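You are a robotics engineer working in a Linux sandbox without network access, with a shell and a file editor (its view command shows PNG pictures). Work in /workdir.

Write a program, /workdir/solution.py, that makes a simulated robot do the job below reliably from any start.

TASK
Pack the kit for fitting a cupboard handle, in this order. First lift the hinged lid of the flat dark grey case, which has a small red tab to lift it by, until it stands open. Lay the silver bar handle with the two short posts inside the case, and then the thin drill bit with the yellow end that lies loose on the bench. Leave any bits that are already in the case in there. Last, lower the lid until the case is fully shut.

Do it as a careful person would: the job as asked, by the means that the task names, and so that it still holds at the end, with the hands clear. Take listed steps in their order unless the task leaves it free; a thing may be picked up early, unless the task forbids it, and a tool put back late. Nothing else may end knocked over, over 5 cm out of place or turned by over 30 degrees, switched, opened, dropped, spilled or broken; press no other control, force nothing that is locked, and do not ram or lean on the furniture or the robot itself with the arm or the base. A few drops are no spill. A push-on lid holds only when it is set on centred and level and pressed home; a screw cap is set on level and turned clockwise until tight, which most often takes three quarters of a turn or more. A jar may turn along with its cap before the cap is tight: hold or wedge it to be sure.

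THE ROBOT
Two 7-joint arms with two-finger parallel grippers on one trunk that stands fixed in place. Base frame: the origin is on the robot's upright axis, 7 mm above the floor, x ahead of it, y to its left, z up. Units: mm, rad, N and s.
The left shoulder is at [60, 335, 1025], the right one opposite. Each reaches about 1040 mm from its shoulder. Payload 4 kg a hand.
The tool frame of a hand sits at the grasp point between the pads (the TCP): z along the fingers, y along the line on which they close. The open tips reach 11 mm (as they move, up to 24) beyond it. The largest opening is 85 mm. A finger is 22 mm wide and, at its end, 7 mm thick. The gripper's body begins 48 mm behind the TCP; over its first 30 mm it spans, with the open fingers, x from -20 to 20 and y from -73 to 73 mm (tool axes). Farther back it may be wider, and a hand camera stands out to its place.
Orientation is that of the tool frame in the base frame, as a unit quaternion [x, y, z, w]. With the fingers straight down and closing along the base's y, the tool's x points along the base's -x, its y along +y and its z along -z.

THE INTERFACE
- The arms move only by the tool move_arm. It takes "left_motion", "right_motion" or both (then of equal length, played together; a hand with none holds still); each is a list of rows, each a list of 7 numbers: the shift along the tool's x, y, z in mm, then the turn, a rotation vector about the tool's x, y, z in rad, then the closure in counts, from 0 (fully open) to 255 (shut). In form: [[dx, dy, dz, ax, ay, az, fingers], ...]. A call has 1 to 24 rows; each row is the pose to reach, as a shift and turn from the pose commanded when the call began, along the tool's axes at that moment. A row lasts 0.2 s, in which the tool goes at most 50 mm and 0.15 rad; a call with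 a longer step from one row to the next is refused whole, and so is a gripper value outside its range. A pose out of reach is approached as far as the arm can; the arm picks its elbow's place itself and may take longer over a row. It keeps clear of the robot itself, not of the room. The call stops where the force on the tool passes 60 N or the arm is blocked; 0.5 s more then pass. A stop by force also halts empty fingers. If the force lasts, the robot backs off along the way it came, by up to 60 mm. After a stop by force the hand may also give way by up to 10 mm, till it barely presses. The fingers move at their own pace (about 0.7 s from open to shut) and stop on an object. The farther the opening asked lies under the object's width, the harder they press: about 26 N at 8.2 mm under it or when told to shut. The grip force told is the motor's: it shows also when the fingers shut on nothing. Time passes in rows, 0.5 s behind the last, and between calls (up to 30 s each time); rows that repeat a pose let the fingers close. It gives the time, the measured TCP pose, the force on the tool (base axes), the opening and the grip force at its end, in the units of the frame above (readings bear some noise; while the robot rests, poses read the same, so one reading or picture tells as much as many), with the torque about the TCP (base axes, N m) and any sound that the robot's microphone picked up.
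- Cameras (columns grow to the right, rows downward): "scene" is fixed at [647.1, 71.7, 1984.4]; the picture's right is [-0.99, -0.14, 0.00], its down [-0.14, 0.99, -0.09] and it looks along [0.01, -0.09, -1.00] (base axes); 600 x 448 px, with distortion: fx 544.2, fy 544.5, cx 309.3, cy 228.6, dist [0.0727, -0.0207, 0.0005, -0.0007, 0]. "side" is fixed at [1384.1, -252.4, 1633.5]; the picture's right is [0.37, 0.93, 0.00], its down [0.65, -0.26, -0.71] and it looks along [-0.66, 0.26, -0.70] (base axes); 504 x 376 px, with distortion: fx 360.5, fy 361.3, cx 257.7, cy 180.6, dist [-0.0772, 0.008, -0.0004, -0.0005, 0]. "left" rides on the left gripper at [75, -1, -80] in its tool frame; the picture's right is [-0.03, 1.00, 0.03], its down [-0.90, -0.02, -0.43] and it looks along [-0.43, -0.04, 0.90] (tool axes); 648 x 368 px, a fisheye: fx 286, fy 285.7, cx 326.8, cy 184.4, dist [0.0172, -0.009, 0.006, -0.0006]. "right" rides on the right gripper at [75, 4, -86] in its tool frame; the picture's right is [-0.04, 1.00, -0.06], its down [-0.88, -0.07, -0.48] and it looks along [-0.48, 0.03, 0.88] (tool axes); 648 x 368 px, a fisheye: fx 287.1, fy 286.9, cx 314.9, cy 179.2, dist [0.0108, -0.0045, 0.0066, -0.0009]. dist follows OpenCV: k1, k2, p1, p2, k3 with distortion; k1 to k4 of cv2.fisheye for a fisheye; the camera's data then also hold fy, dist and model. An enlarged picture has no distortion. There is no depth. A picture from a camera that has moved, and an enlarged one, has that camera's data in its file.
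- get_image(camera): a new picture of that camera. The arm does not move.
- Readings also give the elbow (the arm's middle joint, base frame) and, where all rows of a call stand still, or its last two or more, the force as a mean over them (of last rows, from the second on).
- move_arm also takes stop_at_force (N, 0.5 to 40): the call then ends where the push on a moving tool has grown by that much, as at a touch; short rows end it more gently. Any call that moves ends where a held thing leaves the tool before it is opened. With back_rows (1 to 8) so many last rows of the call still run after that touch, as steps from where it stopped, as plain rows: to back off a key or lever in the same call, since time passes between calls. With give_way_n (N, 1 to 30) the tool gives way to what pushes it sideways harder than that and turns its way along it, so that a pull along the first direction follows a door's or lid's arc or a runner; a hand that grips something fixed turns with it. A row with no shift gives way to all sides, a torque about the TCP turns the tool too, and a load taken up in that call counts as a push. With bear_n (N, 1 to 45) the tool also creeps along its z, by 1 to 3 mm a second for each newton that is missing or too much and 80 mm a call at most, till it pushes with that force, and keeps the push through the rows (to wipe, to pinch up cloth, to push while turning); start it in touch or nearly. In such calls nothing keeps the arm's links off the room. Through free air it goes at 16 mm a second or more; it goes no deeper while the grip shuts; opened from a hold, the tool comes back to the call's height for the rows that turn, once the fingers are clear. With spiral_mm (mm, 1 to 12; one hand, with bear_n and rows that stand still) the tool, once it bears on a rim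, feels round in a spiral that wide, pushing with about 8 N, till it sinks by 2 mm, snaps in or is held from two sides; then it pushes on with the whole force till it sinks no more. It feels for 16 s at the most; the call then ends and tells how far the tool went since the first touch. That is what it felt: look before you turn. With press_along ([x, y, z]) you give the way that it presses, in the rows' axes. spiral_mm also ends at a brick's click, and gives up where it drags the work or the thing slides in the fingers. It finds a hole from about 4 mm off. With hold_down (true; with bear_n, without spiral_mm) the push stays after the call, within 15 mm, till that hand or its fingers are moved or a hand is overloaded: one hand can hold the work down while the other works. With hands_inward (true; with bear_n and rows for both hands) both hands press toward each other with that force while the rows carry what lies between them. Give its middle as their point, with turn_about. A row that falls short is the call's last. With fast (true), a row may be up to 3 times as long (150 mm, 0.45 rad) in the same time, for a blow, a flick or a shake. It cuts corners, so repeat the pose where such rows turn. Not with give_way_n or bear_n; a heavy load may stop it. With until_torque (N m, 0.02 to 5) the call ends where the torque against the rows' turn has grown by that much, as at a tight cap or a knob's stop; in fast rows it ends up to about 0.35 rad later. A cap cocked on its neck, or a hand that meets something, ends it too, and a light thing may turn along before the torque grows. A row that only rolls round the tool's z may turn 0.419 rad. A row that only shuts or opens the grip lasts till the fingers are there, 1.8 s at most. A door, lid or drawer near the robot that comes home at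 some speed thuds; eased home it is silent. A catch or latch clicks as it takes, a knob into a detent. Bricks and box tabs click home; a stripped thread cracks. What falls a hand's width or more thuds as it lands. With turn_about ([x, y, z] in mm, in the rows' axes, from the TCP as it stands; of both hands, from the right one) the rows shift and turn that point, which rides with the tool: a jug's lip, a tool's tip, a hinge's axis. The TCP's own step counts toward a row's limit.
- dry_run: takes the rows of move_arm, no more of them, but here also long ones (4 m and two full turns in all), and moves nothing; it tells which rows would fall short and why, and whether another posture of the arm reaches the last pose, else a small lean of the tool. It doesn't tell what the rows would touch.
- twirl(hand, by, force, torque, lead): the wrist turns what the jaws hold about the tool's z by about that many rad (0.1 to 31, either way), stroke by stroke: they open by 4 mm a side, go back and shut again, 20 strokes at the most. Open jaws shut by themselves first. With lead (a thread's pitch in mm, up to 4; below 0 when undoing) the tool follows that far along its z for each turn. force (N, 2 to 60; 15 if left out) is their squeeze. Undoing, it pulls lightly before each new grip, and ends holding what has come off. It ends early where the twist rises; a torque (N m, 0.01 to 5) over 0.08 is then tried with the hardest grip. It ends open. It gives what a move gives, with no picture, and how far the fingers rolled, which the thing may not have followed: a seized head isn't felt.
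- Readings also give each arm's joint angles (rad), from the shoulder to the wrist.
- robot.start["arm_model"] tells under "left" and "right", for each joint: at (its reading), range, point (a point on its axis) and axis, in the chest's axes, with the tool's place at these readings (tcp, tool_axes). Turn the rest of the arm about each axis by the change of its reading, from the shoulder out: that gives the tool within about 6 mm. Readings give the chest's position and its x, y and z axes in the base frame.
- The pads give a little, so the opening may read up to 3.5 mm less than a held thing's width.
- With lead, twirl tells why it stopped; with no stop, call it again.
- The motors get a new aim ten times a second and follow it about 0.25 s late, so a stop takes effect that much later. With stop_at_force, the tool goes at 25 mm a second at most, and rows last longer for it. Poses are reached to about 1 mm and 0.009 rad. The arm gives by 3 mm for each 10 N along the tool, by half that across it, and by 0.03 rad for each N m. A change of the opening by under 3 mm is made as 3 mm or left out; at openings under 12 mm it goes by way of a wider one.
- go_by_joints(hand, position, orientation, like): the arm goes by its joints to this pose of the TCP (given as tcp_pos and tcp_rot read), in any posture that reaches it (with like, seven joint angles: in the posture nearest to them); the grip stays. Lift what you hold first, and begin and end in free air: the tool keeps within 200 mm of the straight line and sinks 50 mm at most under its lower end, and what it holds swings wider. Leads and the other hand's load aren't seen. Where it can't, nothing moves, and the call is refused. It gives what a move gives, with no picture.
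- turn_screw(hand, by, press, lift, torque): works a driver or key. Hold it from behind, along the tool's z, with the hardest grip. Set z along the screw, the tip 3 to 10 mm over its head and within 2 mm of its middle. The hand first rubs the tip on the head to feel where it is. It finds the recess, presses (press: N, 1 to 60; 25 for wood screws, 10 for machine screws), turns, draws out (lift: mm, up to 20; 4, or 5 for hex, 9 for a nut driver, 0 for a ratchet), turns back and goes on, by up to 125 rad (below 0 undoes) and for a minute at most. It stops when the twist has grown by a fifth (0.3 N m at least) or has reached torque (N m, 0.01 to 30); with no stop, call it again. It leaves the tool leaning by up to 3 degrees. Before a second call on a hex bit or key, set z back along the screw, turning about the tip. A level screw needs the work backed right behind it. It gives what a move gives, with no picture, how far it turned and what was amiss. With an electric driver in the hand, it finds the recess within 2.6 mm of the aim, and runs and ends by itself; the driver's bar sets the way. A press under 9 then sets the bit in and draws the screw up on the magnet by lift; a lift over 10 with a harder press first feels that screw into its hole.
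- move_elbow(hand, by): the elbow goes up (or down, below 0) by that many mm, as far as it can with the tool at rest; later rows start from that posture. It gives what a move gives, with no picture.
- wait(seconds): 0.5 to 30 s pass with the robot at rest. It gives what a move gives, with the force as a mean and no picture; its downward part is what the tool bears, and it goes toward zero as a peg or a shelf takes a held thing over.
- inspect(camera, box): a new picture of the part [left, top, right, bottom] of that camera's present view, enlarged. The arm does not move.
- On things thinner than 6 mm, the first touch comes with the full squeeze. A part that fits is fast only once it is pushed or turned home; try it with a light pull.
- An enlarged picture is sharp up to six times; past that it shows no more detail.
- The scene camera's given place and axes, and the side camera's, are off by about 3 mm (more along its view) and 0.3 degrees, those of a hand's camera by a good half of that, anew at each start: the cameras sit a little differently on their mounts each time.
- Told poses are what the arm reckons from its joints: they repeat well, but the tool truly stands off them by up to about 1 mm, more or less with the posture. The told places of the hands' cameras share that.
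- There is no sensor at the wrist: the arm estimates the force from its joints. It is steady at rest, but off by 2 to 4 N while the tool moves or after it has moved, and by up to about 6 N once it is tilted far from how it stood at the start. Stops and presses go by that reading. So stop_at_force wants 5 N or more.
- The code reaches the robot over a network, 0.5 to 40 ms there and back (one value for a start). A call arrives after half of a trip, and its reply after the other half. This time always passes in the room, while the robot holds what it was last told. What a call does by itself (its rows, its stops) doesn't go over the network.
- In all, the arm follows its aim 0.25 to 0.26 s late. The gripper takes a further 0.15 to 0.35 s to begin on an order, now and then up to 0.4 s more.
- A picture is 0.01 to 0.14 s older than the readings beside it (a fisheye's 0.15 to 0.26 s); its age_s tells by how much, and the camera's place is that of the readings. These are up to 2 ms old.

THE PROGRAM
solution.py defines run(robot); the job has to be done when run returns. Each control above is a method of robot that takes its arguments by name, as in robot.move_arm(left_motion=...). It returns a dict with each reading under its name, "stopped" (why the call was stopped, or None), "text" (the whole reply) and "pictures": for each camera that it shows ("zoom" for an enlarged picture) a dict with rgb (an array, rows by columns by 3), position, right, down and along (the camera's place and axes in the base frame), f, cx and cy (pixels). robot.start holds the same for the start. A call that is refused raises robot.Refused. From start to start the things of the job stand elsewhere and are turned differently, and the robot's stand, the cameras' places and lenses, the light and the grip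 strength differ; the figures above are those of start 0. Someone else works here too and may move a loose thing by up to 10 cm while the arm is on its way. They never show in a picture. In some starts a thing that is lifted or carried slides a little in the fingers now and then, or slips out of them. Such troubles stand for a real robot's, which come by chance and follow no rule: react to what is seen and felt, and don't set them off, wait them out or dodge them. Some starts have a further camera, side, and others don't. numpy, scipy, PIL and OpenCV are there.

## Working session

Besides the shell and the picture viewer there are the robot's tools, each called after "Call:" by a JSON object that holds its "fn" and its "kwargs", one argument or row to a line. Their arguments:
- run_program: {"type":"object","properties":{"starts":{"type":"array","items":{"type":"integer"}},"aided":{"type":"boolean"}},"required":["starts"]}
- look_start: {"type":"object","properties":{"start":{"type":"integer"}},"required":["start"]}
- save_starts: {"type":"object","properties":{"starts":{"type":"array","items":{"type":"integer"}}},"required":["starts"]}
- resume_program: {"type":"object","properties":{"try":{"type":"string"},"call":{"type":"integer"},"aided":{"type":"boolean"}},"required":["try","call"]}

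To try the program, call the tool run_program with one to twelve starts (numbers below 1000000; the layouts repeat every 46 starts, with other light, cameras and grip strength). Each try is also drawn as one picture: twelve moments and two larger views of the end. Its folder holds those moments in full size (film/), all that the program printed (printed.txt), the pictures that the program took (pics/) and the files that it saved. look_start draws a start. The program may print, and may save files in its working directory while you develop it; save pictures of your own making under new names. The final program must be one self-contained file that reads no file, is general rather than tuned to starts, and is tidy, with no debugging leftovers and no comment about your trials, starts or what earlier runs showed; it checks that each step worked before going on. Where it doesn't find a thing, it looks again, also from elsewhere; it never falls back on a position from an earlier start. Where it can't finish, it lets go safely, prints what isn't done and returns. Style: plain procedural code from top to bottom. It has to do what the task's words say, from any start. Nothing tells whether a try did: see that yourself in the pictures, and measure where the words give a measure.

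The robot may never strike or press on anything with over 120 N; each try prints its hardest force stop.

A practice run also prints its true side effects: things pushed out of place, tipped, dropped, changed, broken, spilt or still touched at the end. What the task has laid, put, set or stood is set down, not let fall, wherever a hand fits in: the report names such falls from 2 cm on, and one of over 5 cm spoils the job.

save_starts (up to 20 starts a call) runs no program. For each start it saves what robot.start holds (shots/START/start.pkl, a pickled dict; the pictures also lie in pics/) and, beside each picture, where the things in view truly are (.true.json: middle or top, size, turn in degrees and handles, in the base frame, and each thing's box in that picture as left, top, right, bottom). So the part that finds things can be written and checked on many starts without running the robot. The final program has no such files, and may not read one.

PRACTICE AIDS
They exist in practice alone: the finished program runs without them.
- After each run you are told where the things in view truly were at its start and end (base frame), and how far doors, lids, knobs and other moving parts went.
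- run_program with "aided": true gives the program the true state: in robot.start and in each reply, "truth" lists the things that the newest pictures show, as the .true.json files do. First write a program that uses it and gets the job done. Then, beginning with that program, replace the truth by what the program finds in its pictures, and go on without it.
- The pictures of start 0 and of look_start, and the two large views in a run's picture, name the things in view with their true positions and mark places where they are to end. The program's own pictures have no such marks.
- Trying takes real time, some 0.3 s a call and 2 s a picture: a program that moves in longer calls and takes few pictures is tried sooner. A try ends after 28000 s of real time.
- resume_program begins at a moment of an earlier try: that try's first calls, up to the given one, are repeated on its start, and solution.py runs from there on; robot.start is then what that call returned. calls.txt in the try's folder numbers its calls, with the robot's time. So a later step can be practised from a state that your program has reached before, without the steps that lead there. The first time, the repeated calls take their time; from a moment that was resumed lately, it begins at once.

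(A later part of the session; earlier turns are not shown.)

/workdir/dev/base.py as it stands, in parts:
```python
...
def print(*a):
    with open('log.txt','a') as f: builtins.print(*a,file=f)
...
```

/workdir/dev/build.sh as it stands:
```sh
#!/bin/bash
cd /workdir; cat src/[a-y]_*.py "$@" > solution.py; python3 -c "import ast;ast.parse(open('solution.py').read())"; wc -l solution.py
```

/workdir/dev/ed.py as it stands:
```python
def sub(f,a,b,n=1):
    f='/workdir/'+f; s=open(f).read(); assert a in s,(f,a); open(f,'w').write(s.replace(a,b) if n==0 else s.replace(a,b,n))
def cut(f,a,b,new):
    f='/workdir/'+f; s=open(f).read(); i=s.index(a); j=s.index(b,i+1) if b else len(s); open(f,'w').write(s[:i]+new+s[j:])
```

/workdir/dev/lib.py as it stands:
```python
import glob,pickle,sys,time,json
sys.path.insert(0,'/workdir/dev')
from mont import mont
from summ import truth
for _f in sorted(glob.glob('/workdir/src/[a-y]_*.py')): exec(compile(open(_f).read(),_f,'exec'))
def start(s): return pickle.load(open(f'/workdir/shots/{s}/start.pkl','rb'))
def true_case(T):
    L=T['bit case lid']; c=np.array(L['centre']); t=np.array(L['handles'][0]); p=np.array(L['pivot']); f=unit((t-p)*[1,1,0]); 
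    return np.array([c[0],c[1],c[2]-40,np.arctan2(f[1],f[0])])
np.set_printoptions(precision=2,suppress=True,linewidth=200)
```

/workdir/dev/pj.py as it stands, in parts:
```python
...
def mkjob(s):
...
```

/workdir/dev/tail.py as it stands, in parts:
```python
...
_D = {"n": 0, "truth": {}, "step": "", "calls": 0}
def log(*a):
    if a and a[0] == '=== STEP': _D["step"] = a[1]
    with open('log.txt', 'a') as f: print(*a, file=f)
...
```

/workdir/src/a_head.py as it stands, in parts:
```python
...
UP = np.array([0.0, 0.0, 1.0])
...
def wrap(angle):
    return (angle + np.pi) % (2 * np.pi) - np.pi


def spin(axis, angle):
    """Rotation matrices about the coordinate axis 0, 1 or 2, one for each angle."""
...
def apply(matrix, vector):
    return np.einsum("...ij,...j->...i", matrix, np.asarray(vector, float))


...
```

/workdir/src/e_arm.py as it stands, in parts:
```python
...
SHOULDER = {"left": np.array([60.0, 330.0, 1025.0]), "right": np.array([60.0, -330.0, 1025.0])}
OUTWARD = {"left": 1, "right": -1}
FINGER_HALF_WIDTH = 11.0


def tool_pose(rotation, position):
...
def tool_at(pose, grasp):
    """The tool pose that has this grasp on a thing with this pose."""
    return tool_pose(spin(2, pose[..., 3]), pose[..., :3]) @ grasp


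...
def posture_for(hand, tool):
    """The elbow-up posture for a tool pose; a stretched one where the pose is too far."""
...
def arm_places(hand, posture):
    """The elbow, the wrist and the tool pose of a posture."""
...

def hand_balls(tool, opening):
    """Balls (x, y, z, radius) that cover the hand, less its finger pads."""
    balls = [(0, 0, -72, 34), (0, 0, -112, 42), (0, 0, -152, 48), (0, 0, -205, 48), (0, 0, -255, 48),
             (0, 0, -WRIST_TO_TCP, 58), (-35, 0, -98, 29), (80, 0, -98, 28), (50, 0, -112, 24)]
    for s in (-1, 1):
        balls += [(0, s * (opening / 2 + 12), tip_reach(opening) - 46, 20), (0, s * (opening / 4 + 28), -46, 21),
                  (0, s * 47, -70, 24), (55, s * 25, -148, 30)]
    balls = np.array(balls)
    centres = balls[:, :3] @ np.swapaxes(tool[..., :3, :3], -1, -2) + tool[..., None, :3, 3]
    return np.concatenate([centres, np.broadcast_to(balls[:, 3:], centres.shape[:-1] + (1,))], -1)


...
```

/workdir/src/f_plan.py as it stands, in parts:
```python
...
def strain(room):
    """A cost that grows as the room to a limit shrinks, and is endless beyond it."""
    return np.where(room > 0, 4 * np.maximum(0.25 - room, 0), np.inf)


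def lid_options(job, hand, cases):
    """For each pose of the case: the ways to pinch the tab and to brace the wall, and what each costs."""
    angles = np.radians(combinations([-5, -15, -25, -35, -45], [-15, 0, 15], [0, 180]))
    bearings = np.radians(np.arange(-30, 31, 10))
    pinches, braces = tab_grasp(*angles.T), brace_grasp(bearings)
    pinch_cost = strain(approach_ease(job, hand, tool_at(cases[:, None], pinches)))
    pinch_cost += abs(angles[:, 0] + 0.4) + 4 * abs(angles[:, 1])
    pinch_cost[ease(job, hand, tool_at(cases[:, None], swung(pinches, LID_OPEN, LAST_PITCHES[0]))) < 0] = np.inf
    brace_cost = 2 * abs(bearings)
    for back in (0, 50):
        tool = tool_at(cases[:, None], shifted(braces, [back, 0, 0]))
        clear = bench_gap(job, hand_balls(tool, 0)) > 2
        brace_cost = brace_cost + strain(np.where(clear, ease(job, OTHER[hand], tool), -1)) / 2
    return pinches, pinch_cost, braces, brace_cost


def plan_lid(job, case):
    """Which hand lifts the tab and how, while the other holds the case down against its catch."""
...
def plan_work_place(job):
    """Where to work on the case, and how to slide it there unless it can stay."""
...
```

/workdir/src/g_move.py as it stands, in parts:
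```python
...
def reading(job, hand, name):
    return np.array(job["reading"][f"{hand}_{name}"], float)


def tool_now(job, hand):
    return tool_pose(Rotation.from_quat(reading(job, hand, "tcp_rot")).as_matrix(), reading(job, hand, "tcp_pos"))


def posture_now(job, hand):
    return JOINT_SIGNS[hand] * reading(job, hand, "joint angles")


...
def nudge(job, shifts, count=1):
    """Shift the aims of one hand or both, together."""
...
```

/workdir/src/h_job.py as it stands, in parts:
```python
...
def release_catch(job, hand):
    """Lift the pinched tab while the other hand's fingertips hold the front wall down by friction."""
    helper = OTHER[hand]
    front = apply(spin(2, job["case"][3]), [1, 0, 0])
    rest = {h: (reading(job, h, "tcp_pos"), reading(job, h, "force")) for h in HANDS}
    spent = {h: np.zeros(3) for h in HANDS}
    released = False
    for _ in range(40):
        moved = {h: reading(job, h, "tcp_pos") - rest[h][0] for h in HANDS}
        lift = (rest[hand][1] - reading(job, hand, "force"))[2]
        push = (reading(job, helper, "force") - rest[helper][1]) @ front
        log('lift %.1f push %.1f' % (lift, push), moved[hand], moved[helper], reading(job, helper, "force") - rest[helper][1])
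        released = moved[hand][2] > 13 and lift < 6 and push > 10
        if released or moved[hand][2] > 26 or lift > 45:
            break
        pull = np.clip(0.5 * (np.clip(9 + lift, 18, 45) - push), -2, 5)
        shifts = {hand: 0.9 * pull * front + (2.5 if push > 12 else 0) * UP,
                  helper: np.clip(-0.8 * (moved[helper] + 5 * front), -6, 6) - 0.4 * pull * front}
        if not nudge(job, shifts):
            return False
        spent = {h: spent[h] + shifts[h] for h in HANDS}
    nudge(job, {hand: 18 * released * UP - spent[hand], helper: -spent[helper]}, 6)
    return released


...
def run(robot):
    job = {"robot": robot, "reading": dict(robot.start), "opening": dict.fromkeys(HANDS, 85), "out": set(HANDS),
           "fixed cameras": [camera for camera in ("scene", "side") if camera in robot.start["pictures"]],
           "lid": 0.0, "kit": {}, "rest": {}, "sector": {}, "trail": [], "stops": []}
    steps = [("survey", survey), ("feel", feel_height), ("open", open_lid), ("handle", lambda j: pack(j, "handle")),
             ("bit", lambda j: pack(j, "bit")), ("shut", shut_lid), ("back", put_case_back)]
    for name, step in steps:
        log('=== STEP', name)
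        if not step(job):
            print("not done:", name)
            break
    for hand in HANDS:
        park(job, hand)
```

View /workdir/runs/018_start2/film/04_72s.png

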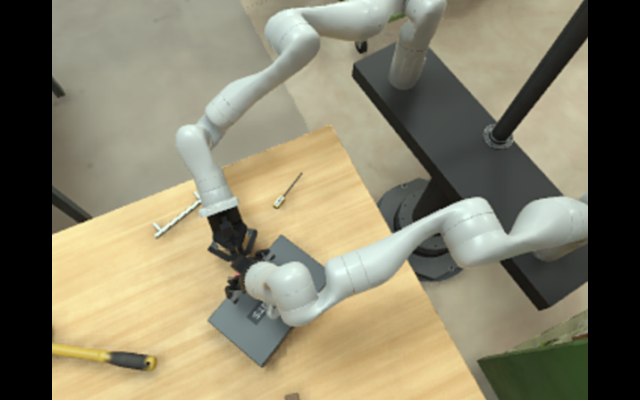

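```bash
cd /workdir; for d in $(ls -d runs/01[2-8]_*); do if grep -q "^lift" $d/log.txt 2>/dev/null; then echo -n "$d: "; awk '/^lift/{printf "%s/%s ", $2, $4} /release_catch/{print $4; exit}' $d/log.txt | cut -c1-230; awk '/^lift/{n++} n==6 && /move/{print "      " $0; k++} k==2{exit}' $d/log.txt | sed 's/F \[.*q \[/q [/' | cut -c1-110; fi; done 2>&1 | head -90
```

```text
runs/014_start136: -0.0/0.0 -0.2/0.1 -0.1/7.2 -0.0/14.6 2.7/16.3 5.8/16.7 10.8/18.5 12.6/20.2 15.0/20.7 2.1/23.3 
runs/014_start85: -0.0/0.0 0.3/2.7 1.2/13.2 7.1/17.9 9.9/18.8 12.5/18.9 9.0/18.6 10.7/16.9 13.0/22.6 15.4/25.7 15.1/29.7 15.3/29.3 14.6/28.8 13.9/30.2 15.0/28.9 14.7/29.9 15.1/29.5 14.9/28.6 15.0/28.4 15.8/28.5 15.1/30.1 15.3/29.8 15.2/30.7 14.4/30
runs/016_start14: 0.0/0.0 1.4/4.6 2.3/8.6 0.4/11.4 2.1/14.2 3.4/15.6 -5.0/15.1 -2.7/16.8 -2.3/18.2 -2.2/19.2 True
        42 move l n1 t97 [651.6 169.1 911.5] q [-0.1  0.8  0.   1.1 -0.4  1.3 -1.3]  
        42 move r n1 t97 [648.4 154.3 876.9] q [ 0.3  1.   0.1  1.3  1.5  0.8 -2.2]  
runs/016_start2: 0.0/0.0 -0.9/3.3 0.3/8.5 -2.2/13.6 -1.4/17.8 1.5/18.9 2.6/20.1 4.7/21.0 7.1/19.0 9.9/18.9 12.7/18.3 -1.0/19.9 True
        35 move l n1 t80 [635.2  29.4 903.2] q [-0.3  0.7  0.   1.3 -0.4  0.8 -2. ]  
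        35 move r n1 t80 [639.4  14.3 875.6] q [ 0.1  1.2  0.1  0.8  1.   1.5 -2.1]  
runs/016_start44: 0.0/0.0 1.4/5.5 0.3/11.2 -1.8/14.7 1.6/16.4 -1.8/17.4 -0.7/20.7 0.1/21.1 0.1/21.6 -1.0/19.0 True
        24 move l n1 t55 [607.3 199.  913.7] q [-0.   0.7  0.   1.4 -0.5  1.  -1.5]  
        24 move r n1 t55 [608.8 182.  878.2] q [ 0.4  1.1  0.1  1.1  1.2  1.  -2.1]  
runs/018_start14: 0.0/0.0 2.0/5.6 4.2/8.0 3.3/14.2 5.5/15.7 7.2/17.9 -3.1/17.0 -2.3/18.5 -2.6/19.5 -2.4/17.3 True
        51 move l n1 t102 [676.6 173.3 913.1] q [ 0.   0.9  0.   1.1 -0.6  1.2 -1.4]  
        51 move r n1 t102 [677.4 157.8 876. ] q [ 0.3  1.2  0.   0.9  1.2  1.1 -1.9]  
runs/018_start17: 0.0/0.0 2.2/2.6 2.0/8.9 3.4/12.4 3.7/17.0 4.8/17.4 5.9/18.3 -3.5/17.3 -1.5/17.0 -0.5/18.4 True
        33 move l n1 t68 [602.1  -2.2 898.3] q [-0.3  0.9  0.   1.2 -0.7  1.2 -1.3]  
        33 move r n1 t68 [596.2 -18.  869.9] q [ 0.1  0.9  0.1  1.8  1.6  0.9 -2.6]  
runs/018_start2: 0.0/0.0 -2.3/5.5 -1.4/9.7 -0.5/15.3 -0.3/19.0 0.3/19.4 0.8/19.4 -0.1/19.8 1.0/18.6 2.7/18.5 3.3/18.1 3.0/16.9 0.2/16.6 False
        33 move l n1 t71 [803.9   9.6 900.3] q [-0.2  1.2  0.   0.5 -0.6  1.2 -2. ]  
        33 move r n1 t71 [795.2 -12.4 874.2] q [ 0.1  1.3  0.1  0.7  1.1  1.2 -1.8]  
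runs/018_start38: 0.0/0.0 -0.9/5.2 0.4/10.6 0.9/15.9 1.9/16.3 2.0/19.0 1.8/20.5 -3.1/18.9 -1.8/18.6 -2.4/18.8 -2.4/17.8 True
        46 move l n1 t103 [679.2  83.9 907.7] q [-0.1  0.8 -0.   1.2 -0.7  1.  -1.5]  
        46 move r n1 t103 [680.8  66.4 880.1] q [ 0.2  1.2  0.1  0.8  1.1  1.3 -2. ]  
runs/018_start40: 0.0/0.0 3.3/7.1 4.6/12.6 6.9/17.4 10.1/19.5 11.7/18.9 1.8/17.5 1.7/18.0 3.1/17.4 True
        45 move l n1 t89 [365.1 539.7 918.5] q [ 1.1  0.6 -0.   1.7 -0.5  1.4  2.6]  
        45 move r n1 t89 [370.2 523.9 874. ] q [ 1.   1.3  0.   0.6  1.2  0.8 -1.6]  
runs/018_start9: 0.0/0.0 0.5/5.5 -1.4/10.2 -2.4/14.4 -1.7/20.1 -1.0/21.0 0.6/21.0 2.7/19.9 4.7/18.6 6.6/18.1 7.6/17.2 7.1/16.6 7.1/15.9 7.4/15.6 7.0/15.8 False
        43 move l n1 t99 [640.5 186.2 887.5] q [ 0.2  1.2 -0.   0.9 -0.9  1.7  2.2]  
        43 move r n1 t99 [637.4 170.1 914. ] q [ 0.6  0.9 -0.   1.   0.6  0.8  2.1]  
```

```bash
cd /workdir; ls runs; grep -n "^lift" runs/014_start85/log.txt | sed -n '1p;12p'; n=$(grep -n "^lift" runs/014_start85/log.txt | sed -n '1p' | cut -d: -f1); sed -n "$((n-8)),$((n+2))p" runs/014_start85/log.txt | cut -c1-200; grep -A2 "^lift" runs/014_start85/log.txt | sed -n '12,20p' | cut -c1-200; tail -5 runs/014_start85/log.txt | cut -c1-200; cat dev/t.py dev/pj.py dev/x1.py
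```

```text
004_start5
005_start29
005_start44
005_start45
005_start5
005_start7
005_start9
006_start17
006_start36
007_start29
007_start9
008_start29
008_start9
009_start17
009_start44
010_start109
010_start136
010_start155
010_start182
010_start39
010_start63
010_start85
010_start90
011_start109
011_start136
011_start85
012_start109
012_start136
013_start109
013_start136
014_start136
014_start85
015_start14
015_start2
015_start44
016_start14
016_start2
016_start44
017_start2
018_start14
018_start17
018_start2
018_start38
018_start40
018_start9
4:lift -0.0 push 0.0 D 0.0 rise 0.0 brise 0.0 back 0.0 | cmd up 0.0 out 0.0 in -4.0
15:lift 15.3 push 29.3 D 12.1 rise 16.1 brise 7.9 back 4.1 | cmd up 24.0 out 18.4 in 23.4
lift 15.3 push 29.3 D 12.1 rise 16.1 brise 7.9 back 4.1 | cmd up 24.0 out 18.4 in 23.4
lift 14.6 push 28.8 D 11.0 rise 15.9 brise 7.7 back 3.5 | cmd up 24.0 out 19.0 in 22.8
lift 13.9 push 30.2 D 12.0 rise 16.0 brise 7.6 back 3.4 | cmd up 24.0 out 19.6 in 22.2
lift 15.0 push 28.9 D 12.4 rise 15.7 brise 7.7 back 1.9 | cmd up 24.0 out 20.2 in 21.6
lift 14.7 push 29.9 D 11.6 rise 15.7 brise 7.7 back 1.5 | cmd up 24.0 out 20.9 in 21.1
lift 15.1 push 29.5 D 11.9 rise 15.9 brise 7.8 back 1.4 | cmd up 24.0 out 21.5 in 20.5
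lift 14.9 push 28.6 D 12.0 rise 16.2 brise 7.9 back 0.2 | cmd up 24.0 out 22.1 in 19.9
lift 15.0 push 28.4 D 11.9 rise 16.2 brise 7.9 back 0.2 | cmd up 24.0 out 22.8 in 19.4
lift 15.8 push 28.5 D 12.3 rise 16.0 brise 7.6 back -0.2 | cmd up 24.0 out 23.6 in 19.2
press F [0.4, -0.2, 3.0] O None w 0.0 now 0.0 tilt 90 piv [584 554 849] -16.0
press F [0.8, 0.0, 3.0] O None w 0.0 now 0.0 tilt 90 piv [584 554 849] -16.0
press F [0.3, 1.4, 3.2] O None w 0.0 now 0.0 tilt 90 piv [584 554 849] -16.0
press F [0.1, 1.5, 3.5] O None w 0.0 now 0.0 tilt 90 piv [584 554 849] -16.0
end F [1.2, -0.1, 1.2] O None w 0.0 now 0.0 tilt 90 piv [584 554 849] -16.0
from pj import *
for s in map(int,sys.argv[1:]):
    job,d=mkjob(s); t=time.time(); p=plan_work_place(job)
    if not p: print(s,None); continue
    c=p['way'][-1] if 'way' in p else job['case']; l=plan_lid(job,c)
    print(s,job['case'][:2],int(np.degrees(job['case'][3])),'->',c[:2],int(np.degrees(wrap(c[3]))),'%.1f'%p['cost'],l['hand'][0],'%.1f'%l['cost'],int(np.degrees(l['last pitch'])),l['pinch'][:2,2],'%.0fs'%(time.time()-t))
from lib import *
import lib
lib.CARRY_HEIGHT=48.
def mkjob(s):
    d=start(s); T=truth(s); case=true_case(T); P=d['pictures']
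    top,free=bare_bench([P[c] for c in ('scene','left','right')],case)
    job={'case':case,'kit':{}}
    pts=map_points(case[2]); kit=np.full(MAP_SHAPE,999.)
    for n,k in (('bar handle','handle'),('drill bit','bit')):
        t=T[n]; p=np.array([*t['centre'][:2],case[2],np.radians(t['yaw'])]); job['kit'][k]=p
        h=np.array(t['size'][:2])/2
        kit=np.minimum(kit,box_distance(to_own(p,pts)[...,:2],-h,h))
    job['to kit']=np.maximum(kit,0)
    job['to clutter']=ndimage.distance_transform_edt(~(top&~free&(kit>25)))*CELL
    job['to edge']=ndimage.distance_transform_edt(ndimage.binary_dilation(top,iterations=6))*CELL
    job['sector']={h:max((1 if h=='left' else -1)*np.arctan2(p[1]-SHOULDER[h][1],p[0]-60) for p in [d[h+'_tcp_pos'],pts[top][np.linalg.norm(pts[top]-SHOULDER[h],axis=1).argmin()],case,*job['kit'].values()]) for h in HANDS}
    return job,d
if __name__=='__main__':
  for s in range(46):
    job,d=mkjob(s); out=[]
    q=np.array(d['left_joint angles'])*JOINT_SIGNS['left']; q2=np.array(d['right_joint angles'])*JOINT_SIGNS['right']
    if s<2: print(arm_places('left',q)[2],d['left_tcp_pos'],arm_places('right',q2)[2],d['right_tcp_pos'],q2,posture_for('right',arm_places('right',q2)[2]))
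    for bm in (0,20,40):
        lib.BRACE_MAX=bm
        p=plan_lid(job,job['case']); out.append(p and (p['hand'],round(float(p['cost']),1)))
    p=plan_slide(job,job['case'][None])
    print(s,job['case'][:2],int(np.degrees(job['case'][3])),out,'pack',packing_cost(job,job['case'][None]),'hold',p and (p['hand'],round(float(p['cost']),1)),[[ (lambda c:round(float(c.min()),1) if len(c) else None)(pick_options(job,h,k)[1]) for h in HANDS] for k in job['kit'].values()])
def run(robot):
    _D.update({"n": 0, "truth": {}, "step": "", "calls": 0, "all": []})
    job = {"robot": robot, "reading": dict(robot.start), "opening": {'left': 45, 'right': 0}, "out": {'left'}, "lid": 0.0, "kit": {}, "rest": {}, "sector": {}, "trail": []}
    case = job['case'] = np.array([599.7,115.2,846.1,np.radians(-68.8)])
    pinch = tab_grasp(*np.radians([[-25.],[0],[0]]))[0]
    for a in range(20, 100, 8):
        arc = tool_at(case, swung(pinch, np.radians([a + 4., a + 8]), np.radians(30)))
        ok = move(job, 'left', arc, step=15)
        photo(job, 'left')
        L = _D['truth']['bit case lid']; t = tool_now(job, 'left'); tip = (t @ [0, 0, 21, 1])[:3]
        log('want', a + 8, 'lid', L['now'], 'tip in lid', lid_point(to_own(_tcase(), tip), -np.radians(L['now'])), 'handle in tool', (np.linalg.inv(t) @ [*L['handles'][0], 1])[:3], 'handle in lid', lid_point(to_own(_tcase(), np.array(L['handles'][0])), -np.radians(L['now'])))
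        if not ok: breaksed: invalid option -- '4'
Usage: sed [OPTION]... {script-only-if-no-other-script} [input-file]...

  -n, --quiet, --silent
                 suppress automatic printing of pattern space
      --debug
                 annotate program execution
  -e script, --expression=script
                 add the script to the commands to be executed
  -f script-file, --file=script-file
                 add the contents of script-file to the commands to be executed
  --follow-symlinks
                 follow symlinks when processing in place
  -i[SUFFIX], --in-place[=SUFFIX]
                 edit files in place (makes backup if SUFFIX supplied)
  -l N, --line-length=N
                 specify the desired line-wrap length for the 'l' command
  --posix
                 disable all GNU extensions.
  -E, -r, --regexp-extended
                 use extended regular expressions in the script
                 (for portability use POSIX -E).
  -s, --separate
                 consider files as separate rather than as a single,
                 continuous long stream.
      --sandbox
                 operate in sandbox mode (disable e/r/w commands).
  -u, --unbuffered
                 load minimal amounts of data from the input files and flush
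                 the output buffers more often
  -z, --null-data
                 separate lines by NUL characters
      --help     display this help and exit
      --version  output version information and exit

If no -e, --expression, -f, or --file option is given, then the first
non-option argument is taken as the sed script to interpret.  All
remaining arguments are names of input files; if no input files are
specified, then the standard input is read.

GNU sed home page: <https://www.gnu.org/software/sed/>.
General help using GNU software: <https://www.gnu.org/gethelp/>.
```

```bash
cd /workdir; sed -n '36,42p' runs/018_start9/calls.txt | cut -c1-150; cat > dev/x1.py <<'E'
def run(robot):
    _D.update({"n": 0, "truth": {}, "step": "", "calls": 0, "all": []})
    np.set_printoptions(precision=3)
    job = {"robot": robot, "reading": dict(robot.start), "opening": {'left': 0, 'right': 0}, "out": {'left'}, "lid": 0.0, "kit": {}, "rest": {}, "sector": {}, "trail": []}
    t0 = tool_now(job, 'right'); q0 = posture_now(job, 'right')
    for i in range(9):
        ok = nudge(job, {'right': 2.5 * UP, 'left': -0.7 * UP})
        t = tool_now(job, 'right')
        log('X', t[:3, 3] - t0[:3, 3], Rotation.from_matrix(t[:3, :3] @ t0[:3, :3].T).as_rotvec(), posture_now(job, 'right') - q0, reading(job, 'right', 'force'), reading(job, 'right', 'ft_torque'))
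        if not ok: break
    log('X', q0)
E
dev/build.sh dev/tail.py dev/x1.py
```

```text
36 92.0 s move_arm
37 94.5 s move_arm
38 95.2 s move_arm
39 95.9 s move_arm
40 96.6 s move_arm
41 97.3 s move_arm
42 98.0 s move_arm
1426 solution.py
```

Call:
{"fn": "resume_program", "kwargs": {
  "try": "018_start9",
  "call": 44,
  "aided": true
}}

```text
start 9: the program ran to its end; ended at 106 s after 8 calls; force stops 0; side effects: bit case was pushed out of place; bit case is still touched; bit case lid is still touched; picture: runs/019_start9/film.png
truly, at the start (base frame, mm): bit case lid middle [589.0, 168.0, 897.0], turned to -0.0 degrees (shut 0.0, open 100.0); bar handle middle [847.0, -148.0, 863.0], turned -99.0 degrees; bit case top [588.0, 167.0, 861.0], turned 114.0 degrees; drill bit middle [555.0, -81.0, 865.0], turned -16.0 degrees; bit case middle [588.0, 167.0, 875.0], turned 114.0 degrees
truly, at the end (base frame, mm): bit case lid middle [609.0, 83.0, 899.0], turned to 0.0 degrees (shut 0.0, open 100.0); bar handle middle [847.0, -148.0, 863.0], turned -99.0 degrees; bit case top [609.0, 82.0, 863.0], turned 162.0 degrees; drill bit middle [555.0, -81.0, 865.0], turned -16.0 degrees; bit case middle [609.0, 82.0, 877.0], turned 162.0 degrees; try square middle [804.0, 445.0, 863.0], turned -27.0 degrees
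truly, parts that move: bit case lid turns from 0 (shut) to 100 (open) degrees: -0 at the start, -0 to 0.1 on the way, 0 at the end
```

```bash
cd /workdir; grep "^X" runs/019_start9/log.txt | sed 's/  */ /g'
```

```text
X [-0.3 -0.2 0.8] [ 0. 0.001 -0.003] [ 0. -0.002 -0.002 0.001 0. 0. 0.003] [ -8.2 -18.1 -7.1] [-0.33 0.16 0.1 ]
X [-0.6 -0.5 1.1] [-0.002 -0.001 -0.002] [ 0.001 -0.002 -0.004 0. -0.003 0.004 0.005] [ -7.8 -18. -9. ] [-0.33 0.09 0.14]
X [-0.4 -0.9 1.7] [-0.006 0.002 -0.004] [ 0.003 0. -0.006 -0.007 -0.005 0.013 0.01 ] [ -8.1 -18.3 -9.8] [-0.32 0.06 0.14]
X [-0.8 -1. 1. ] [-0.008 0.002 -0.001] [ 0.005 0. -0.007 -0.007 -0.007 0.014 0.012] [ -6.5 -16.6 -10.3] [-0.36 0. 0.2 ]
X [-0.7 -1.2 0.5] [-0.011 0.005 -0.002] [ 0.007 0.002 -0.011 -0.012 -0.008 0.02 0.015] [ -6.8 -16.5 -9.9] [-0.44 0.04 0.18]
X [-0.5 -1.3 -0.1] [-0.017 0.006 -0.002] [ 0.008 0.005 -0.014 -0.018 -0.012 0.026 0.021] [ -7.1 -17.2 -10. ] [-0.44 0.02 0.2 ]
X [-0.7 -1.8 -0.6] [-0.019 0.009 -0.001] [ 0.008 0.005 -0.016 -0.021 -0.014 0.03 0.022] [ -6. -16.2 -10.3] [-0.5 0.06 0.3 ]
X [-0.4 -1.6 -1.3] [-0.027 0.001 0.001] [ 0.017 0.005 -0.025 -0.021 -0.019 0.028 0.024] [-0.1 -0.5 -3. ] [-0.51 -0.45 -0.09]
X [ 0.578 0.904 -0.031 1.03 0.553 0.82 2.14 ]
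```

```bash
cd /workdir/dev; cat lib.py | head -40; cat > e1.py <<'E'
from ed import *
sub('src/e_arm.py','''FINGER_HALF_WIDTH = 11.0
''','''FINGER_HALF_WIDTH = 11.0
SHOULDER_TORQUE, ARM_WEIGHTS = 34000.0, (17.8, 20.7, 10.6)
''')
sub('src/e_arm.py','''def hand_balls(''','''def spare_lift(hand, tool):
    """The upward force left to the tool while the shoulder bears the weights at the elbow, the wrist and the tool."""
    posture = posture_for(hand, tool)
    ahead = apply(spin(2, posture[..., 0]), [1, 0, 0])
    levers = [((point - SHOULDER[hand]) * ahead).sum(-1) for point in (*arm_places(hand, posture)[:2], tool[..., :3, 3])]
    return (SHOULDER_TORQUE - np.tensordot(ARM_WEIGHTS, levers, 1)) / np.maximum(levers[2], 1)


def hand_balls(''')
sub('src/f_plan.py','''    pinch_cost += abs(angles[:, 0] + 0.4) + 4 * abs(angles[:, 1])
''','''    lift = spare_lift(hand, tool_at(cases[:, None], pinches))
    pinch_cost += abs(angles[:, 0] + 0.4) + 4 * abs(angles[:, 1]) + 4 * strain((lift - job["catch force"]) / 50)
''')
E
python3 e1.py; ./build.sh; cat > t.py <<'E'
from pj import *
import multiprocessing as mp
def one(s):
    job,d=mkjob(s); out=[s,job['case'][:2].astype(int).tolist(),int(np.degrees(job['case'][3]))]
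    for need in (10,19,27):
        job['catch force']=need; p=plan_work_place(job)
        if not p: out.append('| None'); continue
        c=p['way'][-1] if 'way' in p else job['case']; l=plan_lid(job,c)
        out.append('| %s %d,%d,%d c%.1f %s %.0fN'%('mv' if 'way' in p else '--',c[0],c[1],np.degrees(wrap(c[3])),p['cost'],l['hand'][0],spare_lift(l['hand'],tool_at(c,l['pinch']))))
    return out
with mp.Pool(2) as P:
    for o in P.imap(one,list(map(int,sys.argv[1:])) or range(46)): print(*o)
E
time OMP_NUM_THREADS=1 python3 t.py
```

```text
import glob,pickle,sys,time,json
sys.path.insert(0,'/workdir/dev')
from mont import mont
from summ import truth
for _f in sorted(glob.glob('/workdir/src/[a-y]_*.py')): exec(compile(open(_f).read(),_f,'exec'))
def start(s): return pickle.load(open(f'/workdir/shots/{s}/start.pkl','rb'))
def true_case(T):
    L=T['bit case lid']; c=np.array(L['centre']); t=np.array(L['handles'][0]); p=np.array(L['pivot']); f=unit((t-p)*[1,1,0]); 
    return np.array([c[0],c[1],c[2]-40,np.arctan2(f[1],f[0])])
np.set_printoptions(precision=2,suppress=True,linewidth=200)
1358 solution.py
0 [854, 122] -141 | mv 638,170,-93 c15.3 l 17N | None | None
1 [698, 96] 0 | mv 602,288,-72 c3.1 l 23N | mv 602,288,-72 c5.8 l 23N | None
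2 [770, 91] -68 | mv 578,163,-92 c4.8 l 23N | mv 578,163,-92 c7.5 l 23N | None
3 [673, 110] 141 | mv 577,134,-86 c11.4 l 22N | mv 601,302,-74 c14.3 l 24N | None
4 [747, 216] -87 | mv 555,168,-99 c4.2 l 26N | mv 531,216,-99 c5.2 l 31N | mv 531,216,-99 c7.7 l 31N
5 [806, 60] -178 | mv 590,180,-94 c4.6 l 22N | mv 590,180,-94 c7.5 l 22N | None
6 [647, 54] -21 | mv 647,102,-81 c5.5 l 15N | None | None
7 [577, 354] 115 | mv 601,210,-100 c5.3 l 22N | mv 577,234,-88 c7.4 l 25N | None
8 [658, 216] 43 | mv 586,216,-100 c4.4 l 23N | mv 562,240,-100 c6.1 l 27N | mv 562,240,-100 c8.6 l 27N
9 [589, 168] 24 | mv 565,144,-71 c11.2 l 23N | mv 541,240,-83 c12.3 l 31N | mv 541,240,-83 c14.9 l 31N
10 [716, 255] 163 | mv 572,183,-100 c3.9 l 24N | mv 548,231,-88 c5.3 l 29N | mv 548,231,-88 c7.9 l 29N
11 [900, 217] -177 | mv 588,169,-93 c13.3 l 22N | mv 588,169,-93 c16.2 l 22N | None
12 [857, 186] -20 | mv 593,186,-92 c13.2 l 22N | mv 593,186,-92 c16.1 l 22N | None
13 [856, -9] 171 | mv 568,111,-68 c5.2 l 22N | mv 568,183,-104 c7.7 l 25N | None
14 [875, 324] -98 | None | None | None
15 [718, 166] -110 | mv 622,214,-86 c3.7 l 20N | mv 622,214,-86 c6.6 l 20N | None
16 [770, 127] -113 | mv 578,151,-89 c4.6 l 23N | mv 554,247,-89 c6.5 l 29N | mv 554,247,-89 c9.0 l 29N
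17 [619, 82] -104 | -- 619,82,-104 c3.8 l 15N | mv 595,106,-92 c6.9 l 19N | None
18 [734, 269] -66 | mv 590,197,-90 c3.9 l 22N | mv 590,245,-90 c6.4 l 24N | None
19 [780, 218] -169 | mv 588,170,-97 c4.0 l 22N | mv 540,194,-85 c5.2 l 29N | mv 540,194,-85 c7.7 l 29N
20 [600, 361] 10 | mv 600,241,-85 c4.1 l 22N | mv 576,265,-85 c6.2 l 26N | None
21 [657, 136] 9 | mv 609,160,-98 c5.7 l 19N | mv 609,160,-98 c8.6 l 19N | None
22 [779, 170] -174 | mv 563,146,-90 c3.8 l 24N | mv 563,194,-90 c5.8 l 26N | mv 563,218,-90 c8.3 l 27N
23 [756, 226] 157 | mv 588,250,-94 c4.1 l 24N | mv 540,274,-94 c4.5 l 31N | mv 540,274,-94 c7.1 l 31N
24 [663, -699] 159 | mv 471,-459,75 c4.5 r 41N | mv 471,-459,75 c4.5 r 41N | mv 471,-459,75 c4.5 r 41N
25 [543, 354] -178 | mv 567,330,-94 c11.7 l 28N | mv 543,330,-94 c11.9 l 31N | mv 543,330,-94 c14.5 l 31N
26 [551, 269] 89 | mv 575,125,-66 c13.3 l 22N | mv 551,149,-78 c15.8 l 26N | mv 551,197,-102 c18.5 l 27N
27 [870, 118] 14 | None | None | None
28 [771, 306] 77 | mv 603,234,-78 c13.5 l 23N | mv 603,234,-78 c16.4 l 23N | None
29 [664, 275] -158 | mv 568,179,-98 c4.1 l 25N | mv 520,203,-86 c4.6 l 32N | mv 520,275,-98 c6.2 l 35N
30 [755, 169] 156 | mv 587,-95,84 c5.5 r 20N | mv 587,-95,84 c8.4 r 20N | mv 539,169,-119 c12.2 l 28N
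31 [847, 133] 14 | mv 583,157,-69 c5.9 l 23N | mv 583,181,-69 c8.6 l 23N | None
32 [735, 94] -100 | mv 567,190,-88 c3.0 l 25N | mv 567,190,-88 c4.9 l 26N | mv 567,238,-88 c8.1 l 27N
33 [778, 185] -165 | mv 610,185,-93 c5.1 l 20N | mv 610,185,-93 c8.0 l 20N | None
34 [815, 216] 42 | mv 599,216,-101 c6.6 l 22N | mv 599,216,-101 c9.4 l 22N | None
35 [847, 276] -169 | mv 583,180,-97 c4.7 l 23N | mv 535,204,-97 c5.5 l 30N | mv 535,204,-97 c8.1 l 30N
36 [630, 143] 77 | mv 582,143,-66 c4.5 l 22N | mv 558,167,-78 c6.7 l 26N | mv 558,215,-90 c9.6 l 27N
37 [597, -21] 117 | mv 621,-93,69 c4.7 r 17N | None | None
38 [775, 171] 66 | mv 631,195,-77 c8.0 l 19N | mv 607,243,-89 c11.1 l 22N | None
39 [540, 408] -105 | mv 540,216,-93 c3.6 l 30N | mv 540,288,-93 c3.7 l 32N | mv 540,336,-93 c6.2 l 32N
40 [510, 839] 69 | None | None | None
41 [733, 97] 0 | mv 589,145,-84 c5.5 l 21N | mv 589,145,-84 c8.3 l 21N | None
42 [822, 1] -39 | mv 606,97,-99 c7.4 l 18N | mv 630,217,-75 c11.9 l 19N | None
43 [901, 109] -50 | None | None | None
44 [592, 284] -81 | mv 592,212,-93 c3.4 l 23N | mv 568,236,-81 c5.4 l 26N | mv 568,260,-81 c8.4 l 27N
45 [602, 388] -154 | mv 626,244,-82 c4.8 l 20N | mv 626,244,-82 c7.7 l 20N | None
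real	2m25.893s
user	4m41.286s
sys	0m6.474s
```

```bash
cd /workdir/dev; cat > e1.py <<'E'
from ed import *
sub('src/h_job.py','''        if released or moved[hand][2] > 26 or lift > 45:
''','''        if released or moved[hand][2] > 26 or lift > 45 or (spent[hand] - moved[hand])[2] > 14 + lift / 2:
''')
sub('src/h_job.py','''"trail": [], "stops": []}''','''"trail": [], "stops": [], "catch force": 19}''')
E
python3 e1.py; cat > x2.py <<'E'
_rc = release_catch
class _Done(Exception): pass
def release_catch(job, hand):
    _rc(job, hand); raise _Done
_run2 = run
def run(robot):
    try: _run2(robot)
    except _Done: pass
E
./build.sh dev/tail.py dev/x2.py
```

```text
1433 solution.py
```

Call:
{"fn": "run_program", "kwargs": {
  "starts": [85,131,177,223,269,315,361,407,453,499,545,591],
  "aided": true
}}

```text
start 85: the program ran to its end; ended at 97 s after 47 calls; force stops 0; side effects: bit case was pushed out of place; the hand isn't clear of bit case lid; picture: runs/020_start85/film.png
truly, at the start (base frame, mm): bit case lid middle [540.0, 408.0, 890.0], turned to -0.0 degrees (shut 0.0, open 100.0); bar handle middle [770.0, 84.0, 856.0], turned -87.0 degrees; bit case top [540.0, 410.0, 854.0], turned -16.0 degrees; drill bit middle [565.0, -158.0, 858.0], turned 4.0 degrees; bit case middle [540.0, 410.0, 868.0], turned -16.0 degrees
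truly, at the end (base frame, mm): bit case lid middle [542.0, 274.0, 890.0], turned to -0.0 degrees (shut 0.0, open 100.0); bar handle middle [770.0, 84.0, 856.0], turned -87.0 degrees; bit case top [542.0, 275.0, 854.0], turned -5.0 degrees; drill bit middle [565.0, -158.0, 858.0], turned 4.0 degrees; bit case middle [542.0, 275.0, 868.0], turned -5.0 degrees
truly, parts that move: bit case lid turns from 0 (shut) to 100 (open) degrees: -0 at the start, -0 to 0.1 on the way, -0 at the end

start 131: the program ran to its end; ended at 90 s after 48 calls; force stops 0; side effects: bit case was pushed out of place; bit case lid is still touched; picture: runs/020_start131/film.png
truly, at the start (base frame, mm): bit case lid middle [540.0, 408.0, 890.0], turned to -0.0 degrees (shut 0.0, open 100.0); bar handle middle [770.0, 84.0, 856.0], turned -87.0 degrees; bit case top [540.0, 410.0, 854.0], turned -16.0 degrees; drill bit middle [565.0, -158.0, 858.0], turned 4.0 degrees
truly, at the end (base frame, mm): bit case lid middle [542.0, 288.0, 901.0], turned to 7.5 degrees (shut 0.0, open 100.0); bar handle middle [770.0, 84.0, 856.0], turned -87.0 degrees; bit case top [542.0, 289.0, 854.0], turned -4.0 degrees; drill bit middle [565.0, -158.0, 858.0], turned 4.0 degrees; bit case middle [542.0, 289.0, 868.0], turned -4.0 degrees
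truly, parts that move: bit case lid turns from 0 (shut) to 100 (open) degrees: -0 at the start, -0 to 7.5 on the way, 7.5 at the end

start 177: the program ran to its end; ended at 88 s after 47 calls; force stops 0; side effects: bit case was pushed out of place; bit case lid is still touched; picture: runs/020_start177/film.png
truly, at the start (base frame, mm): bit case lid middle [540.0, 408.0, 890.0], turned to -0.0 degrees (shut 0.0, open 100.0); bar handle middle [770.0, 84.0, 856.0], turned -87.0 degrees; bit case top [540.0, 410.0, 854.0], turned -16.0 degrees; drill bit middle [565.0, -158.0, 858.0], turned 4.0 degrees; bit case middle [540.0, 410.0, 868.0], turned -16.0 degrees
truly, at the end (base frame, mm): bit case lid middle [538.0, 291.0, 900.0], turned to 7.0 degrees (shut 0.0, open 100.0); bar handle middle [770.0, 84.0, 856.0], turned -87.0 degrees; bit case top [538.0, 293.0, 854.0], turned 9.0 degrees; drill bit middle [565.0, -158.0, 858.0], turned 4.0 degrees; bit case middle [538.0, 293.0, 868.0], turned 9.0 degrees; try square middle [826.0, 542.0, 856.0], turned -27.0 degrees
truly, parts that move: bit case lid turns from 0 (shut) to 100 (open) degrees: -0 at the start, -0 to 7 on the way, 7 at the end

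start 223: the program ran to its end; ended at 95 s after 48 calls; force stops 0; side effects: bit case was pushed out of place; bit case lid is still touched; picture: runs/020_start223/film.png
truly, at the start (base frame, mm): bit case lid middle [540.0, 408.0, 890.0], turned to -0.0 degrees (shut 0.0, open 100.0); bar handle middle [770.0, 84.0, 856.0], turned -87.0 degrees; bit case top [540.0, 410.0, 854.0], turned -16.0 degrees; drill bit middle [565.0, -158.0, 858.0], turned 4.0 degrees; bit case middle [540.0, 410.0, 868.0], turned -16.0 degrees
truly, at the end (base frame, mm): bit case lid middle [539.0, 265.0, 900.0], turned to 6.8 degrees (shut 0.0, open 100.0); bar handle middle [770.0, 84.0, 856.0], turned -87.0 degrees; bit case top [539.0, 267.0, 854.0], turned -4.0 degrees; drill bit middle [565.0, -158.0, 858.0], turned 4.0 degrees; bit case middle [539.0, 267.0, 868.0], turned -4.0 degrees
truly, parts that move: bit case lid turns from 0 (shut) to 100 (open) degrees: -0 at the start, -0 to 6.8 on the way, 6.8 at the end

start 269: the program ran to its end; ended at 89 s after 47 calls; force stops 0; side effects: bit case was pushed out of place; bit case lid is still touched; picture: runs/020_start269/film.png
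truly, at the start (base frame, mm): bit case lid middle [540.0, 408.0, 890.0], turned to -0.0 degrees (shut 0.0, open 100.0); bar handle middle [770.0, 84.0, 856.0], turned -87.0 degrees; bit case top [540.0, 410.0, 854.0], turned -16.0 degrees; drill bit middle [565.0, -158.0, 858.0], turned 4.0 degrees; bit case middle [540.0, 410.0, 868.0], turned -16.0 degrees
truly, at the end (base frame, mm): bit case lid middle [544.0, 286.0, 901.0], turned to 7.4 degrees (shut 0.0, open 100.0); bar handle middle [770.0, 84.0, 856.0], turned -87.0 degrees; bit case top [544.0, 288.0, 854.0], turned -5.0 degrees; drill bit middle [565.0, -158.0, 858.0], turned 4.0 degrees; bit case middle [544.0, 288.0, 868.0], turned -5.0 degrees
truly, parts that move: bit case lid turns from 0 (shut) to 100 (open) degrees: -0 at the start, -0 to 7.4 on the way, 7.4 at the end

start 315: the program ran to its end; ended at 87 s after 46 calls; force stops 0; side effects: bit case was pushed out of place; bit case lid is still touched; picture: runs/020_start315/film.png
truly, at the start (base frame, mm): bit case lid middle [540.0, 408.0, 890.0], turned to -0.0 degrees (shut 0.0, open 100.0); bar handle middle [770.0, 84.0, 856.0], turned -87.0 degrees; bit case top [540.0, 410.0, 854.0], turned -16.0 degrees; drill bit middle [565.0, -158.0, 858.0], turned 4.0 degrees; bit case middle [540.0, 410.0, 868.0], turned -16.0 degrees
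truly, at the end (base frame, mm): bit case lid middle [566.0, 308.0, 900.0], turned to 7.1 degrees (shut 0.0, open 100.0); bar handle middle [770.0, 84.0, 856.0], turned -87.0 degrees; bit case top [566.0, 309.0, 854.0], turned -5.0 degrees; drill bit middle [565.0, -158.0, 858.0], turned 4.0 degrees; bit case middle [566.0, 309.0, 868.0], turned -5.0 degrees; try square middle [826.0, 542.0, 856.0], turned -27.0 degrees
truly, parts that move: bit case lid turns from 0 (shut) to 100 (open) degrees: -0 at the start, -0 to 7.1 on the way, 7.1 at the end

start 361: the program ran to its end; ended at 89 s after 48 calls; force stops 0; side effects: bit case was pushed out of place; bit case lid is still touched; picture: runs/020_start361/film.png
truly, at the start (base frame, mm): bit case lid middle [540.0, 408.0, 890.0], turned to -0.0 degrees (shut 0.0, open 100.0); bar handle middle [770.0, 84.0, 856.0], turned -87.0 degrees; bit case top [540.0, 410.0, 854.0], turned -16.0 degrees; drill bit middle [565.0, -158.0, 858.0], turned 4.0 degrees; bit case middle [540.0, 410.0, 868.0], turned -16.0 degrees
truly, at the end (base frame, mm): bit case lid middle [539.0, 287.0, 900.0], turned to 6.8 degrees (shut 0.0, open 100.0); bar handle middle [770.0, 84.0, 856.0], turned -87.0 degrees; bit case top [539.0, 289.0, 854.0], turned -3.0 degrees; drill bit middle [565.0, -158.0, 858.0], turned 4.0 degrees; bit case middle [539.0, 289.0, 868.0], turned -3.0 degrees
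truly, parts that move: bit case lid turns from 0 (shut) to 100 (open) degrees: -0 at the start, -0 to 6.8 on the way, 6.8 at the end

start 407: the program ran to its end; ended at 89 s after 47 calls; force stops 0; side effects: bit case was pushed out of place; bit case lid is still touched; picture: runs/020_start407/film.png
truly, at the start (base frame, mm): bit case lid middle [540.0, 408.0, 890.0], turned to -0.0 degrees (shut 0.0, open 100.0); bar handle middle [770.0, 84.0, 856.0], turned -87.0 degrees; bit case top [540.0, 410.0, 854.0], turned -16.0 degrees; drill bit middle [565.0, -158.0, 858.0], turned 4.0 degrees; bit case middle [540.0, 410.0, 868.0], turned -16.0 degrees
truly, at the end (base frame, mm): bit case lid middle [539.0, 266.0, 900.0], turned to 6.7 degrees (shut 0.0, open 100.0); bar handle middle [770.0, 84.0, 856.0], turned -87.0 degrees; bit case top [539.0, 267.0, 854.0], turned -3.0 degrees; drill bit middle [565.0, -158.0, 858.0], turned 4.0 degrees; bit case middle [539.0, 267.0, 868.0], turned -3.0 degrees
truly, parts that move: bit case lid turns from 0 (shut) to 100 (open) degrees: -0 at the start, -0 to 6.7 on the way, 6.7 at the end

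start 453: the program ran to its end; ended at 91 s after 47 calls; force stops 0; side effects: bit case was pushed out of place; bit case lid is still touched; picture: runs/020_start453/film.png
truly, at the start (base frame, mm): bit case lid middle [540.0, 408.0, 890.0], turned to -0.0 degrees (shut 0.0, open 100.0); bar handle middle [770.0, 84.0, 856.0], turned -87.0 degrees; bit case top [540.0, 410.0, 854.0], turned -16.0 degrees; drill bit middle [565.0, -158.0, 858.0], turned 4.0 degrees; bit case middle [540.0, 410.0, 868.0], turned -16.0 degrees
truly, at the end (base frame, mm): bit case lid middle [536.0, 290.0, 900.0], turned to 7.0 degrees (shut 0.0, open 100.0); bar handle middle [770.0, 84.0, 856.0], turned -87.0 degrees; bit case top [536.0, 292.0, 854.0], turned -4.0 degrees; drill bit middle [565.0, -158.0, 858.0], turned 4.0 degrees; bit case middle [536.0, 292.0, 868.0], turned -4.0 degrees
truly, parts that move: bit case lid turns from 0 (shut) to 100 (open) degrees: -0 at the start, -0 to 7 on the way, 7 at the end

start 499: the program ran to its end; ended at 91 s after 48 calls; force stops 0; side effects: bit case was pushed out of place; bit case lid is still touched; picture: runs/020_start499/film.png
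truly, at the start (base frame, mm): bit case lid middle [540.0, 408.0, 890.0], turned to -0.0 degrees (shut 0.0, open 100.0); bar handle middle [770.0, 84.0, 856.0], turned -87.0 degrees; bit case top [540.0, 410.0, 854.0], turned -16.0 degrees; drill bit middle [565.0, -158.0, 858.0], turned 4.0 degrees; bit case middle [540.0, 410.0, 868.0], turned -16.0 degrees
truly, at the end (base frame, mm): bit case lid middle [542.0, 286.0, 900.0], turned to 6.7 degrees (shut 0.0, open 100.0); bar handle middle [770.0, 84.0, 856.0], turned -87.0 degrees; bit case top [542.0, 287.0, 854.0], turned -5.0 degrees; drill bit middle [565.0, -158.0, 858.0], turned 4.0 degrees; bit case middle [542.0, 287.0, 868.0], turned -5.0 degrees
truly, parts that move: bit case lid turns from 0 (shut) to 100 (open) degrees: -0 at the start, -0 to 6.7 on the way, 6.7 at the end

start 545: the program ran to its end; ended at 90 s after 48 calls; force stops 0; side effects: bit case was pushed out of place; bit case lid is still touched; picture: runs/020_start545/film.png
truly, at the start (base frame, mm): bit case lid middle [540.0, 408.0, 890.0], turned to -0.0 degrees (shut 0.0, open 100.0); bar handle middle [770.0, 84.0, 856.0], turned -87.0 degrees; bit case top [540.0, 410.0, 854.0], turned -16.0 degrees; drill bit middle [565.0, -158.0, 858.0], turned 4.0 degrees; bit case middle [540.0, 410.0, 868.0], turned -16.0 degrees
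truly, at the end (base frame, mm): bit case lid middle [543.0, 264.0, 900.0], turned to 6.9 degrees (shut 0.0, open 100.0); bar handle middle [770.0, 84.0, 856.0], turned -87.0 degrees; bit case top [544.0, 266.0, 854.0], turned -5.0 degrees; drill bit middle [565.0, -158.0, 858.0], turned 4.0 degrees; bit case middle [544.0, 266.0, 868.0], turned -5.0 degrees
truly, parts that move: bit case lid turns from 0 (shut) to 100 (open) degrees: -0 at the start, -0 to 6.9 on the way, 6.9 at the end

start 591: the program ran to its end; ended at 89 s after 46 calls; force stops 0; side effects: bit case was pushed out of place; bit case lid is still touched; picture: runs/020_start591/film.png
truly, at the start (base frame, mm): bit case lid middle [540.0, 408.0, 890.0], turned to -0.0 degrees (shut 0.0, open 100.0); bar handle middle [770.0, 84.0, 856.0], turned -87.0 degrees; bit case top [540.0, 410.0, 854.0], turned -16.0 degrees; drill bit middle [565.0, -158.0, 858.0], turned 4.0 degrees; bit case middle [540.0, 410.0, 868.0], turned -16.0 degrees
truly, at the end (base frame, mm): bit case lid middle [543.0, 287.0, 900.0], turned to 6.8 degrees (shut 0.0, open 100.0); bar handle middle [770.0, 84.0, 856.0], turned -87.0 degrees; bit case top [543.0, 288.0, 854.0], turned -5.0 degrees; drill bit middle [565.0, -158.0, 858.0], turned 4.0 degrees; bit case middle [543.0, 288.0, 868.0], turned -5.0 degrees
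truly, parts that move: bit case lid turns from 0 (shut) to 100 (open) degrees: -0 at the start, -0 to 6.8 on the way, 6.8 at the end
```

```bash
cd /workdir; cat > dev/cf.sh <<'E'
for d in "$@"; do echo -n "$d: "; awk '/^lift/{printf "%.0f/%.0f ", $2, $4} /release_catch/{print $4}' $d/log.txt | cut -c1-230; done
E
chmod +x dev/cf.sh; dev/cf.sh runs/020_*
```

```text
runs/020_start131: 0/0 -1/5 0/8 0/14 4/16 -4/19 -2/19 -1/19 -2/20 -2/19 True
runs/020_start177: 0/0 0/6 2/11 1/14 4/18 4/20 7/19 -4/21 -2/20 -2/19 True
runs/020_start223: 0/0 0/6 3/12 3/14 4/18 -3/19 -2/20 -1/19 0/19 0/18 True
runs/020_start269: 0/0 -0/4 2/9 2/14 4/18 6/19 8/20 -1/17 -2/18 -2/18 True
runs/020_start315: 0/0 1/6 2/10 3/16 5/17 5/18 7/20 -1/18 -0/17 True
runs/020_start361: 0/0 2/6 1/11 4/15 3/17 7/19 7/19 8/19 -1/19 0/20 True
runs/020_start407: 0/0 2/7 2/11 2/15 2/17 4/18 7/20 10/19 -2/17 -2/17 True
runs/020_start453: 0/0 1/4 1/8 2/15 4/19 5/20 -3/16 -1/19 -1/18 -1/18 True
runs/020_start499: 0/0 0/5 2/9 1/15 -3/18 -1/20 1/20 -0/20 -1/19 -1/17 True
runs/020_start545: 0/0 1/5 -0/11 -1/14 -0/19 1/19 3/20 -4/18 -3/18 -2/18 True
runs/020_start591: 0/0 1/5 2/10 3/15 4/19 6/19 9/19 11/20 -0/16 True
runs/020_start85: 0/0 1/6 1/11 0/16 0/17 1/17 3/16 5/16 6/14 False
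```

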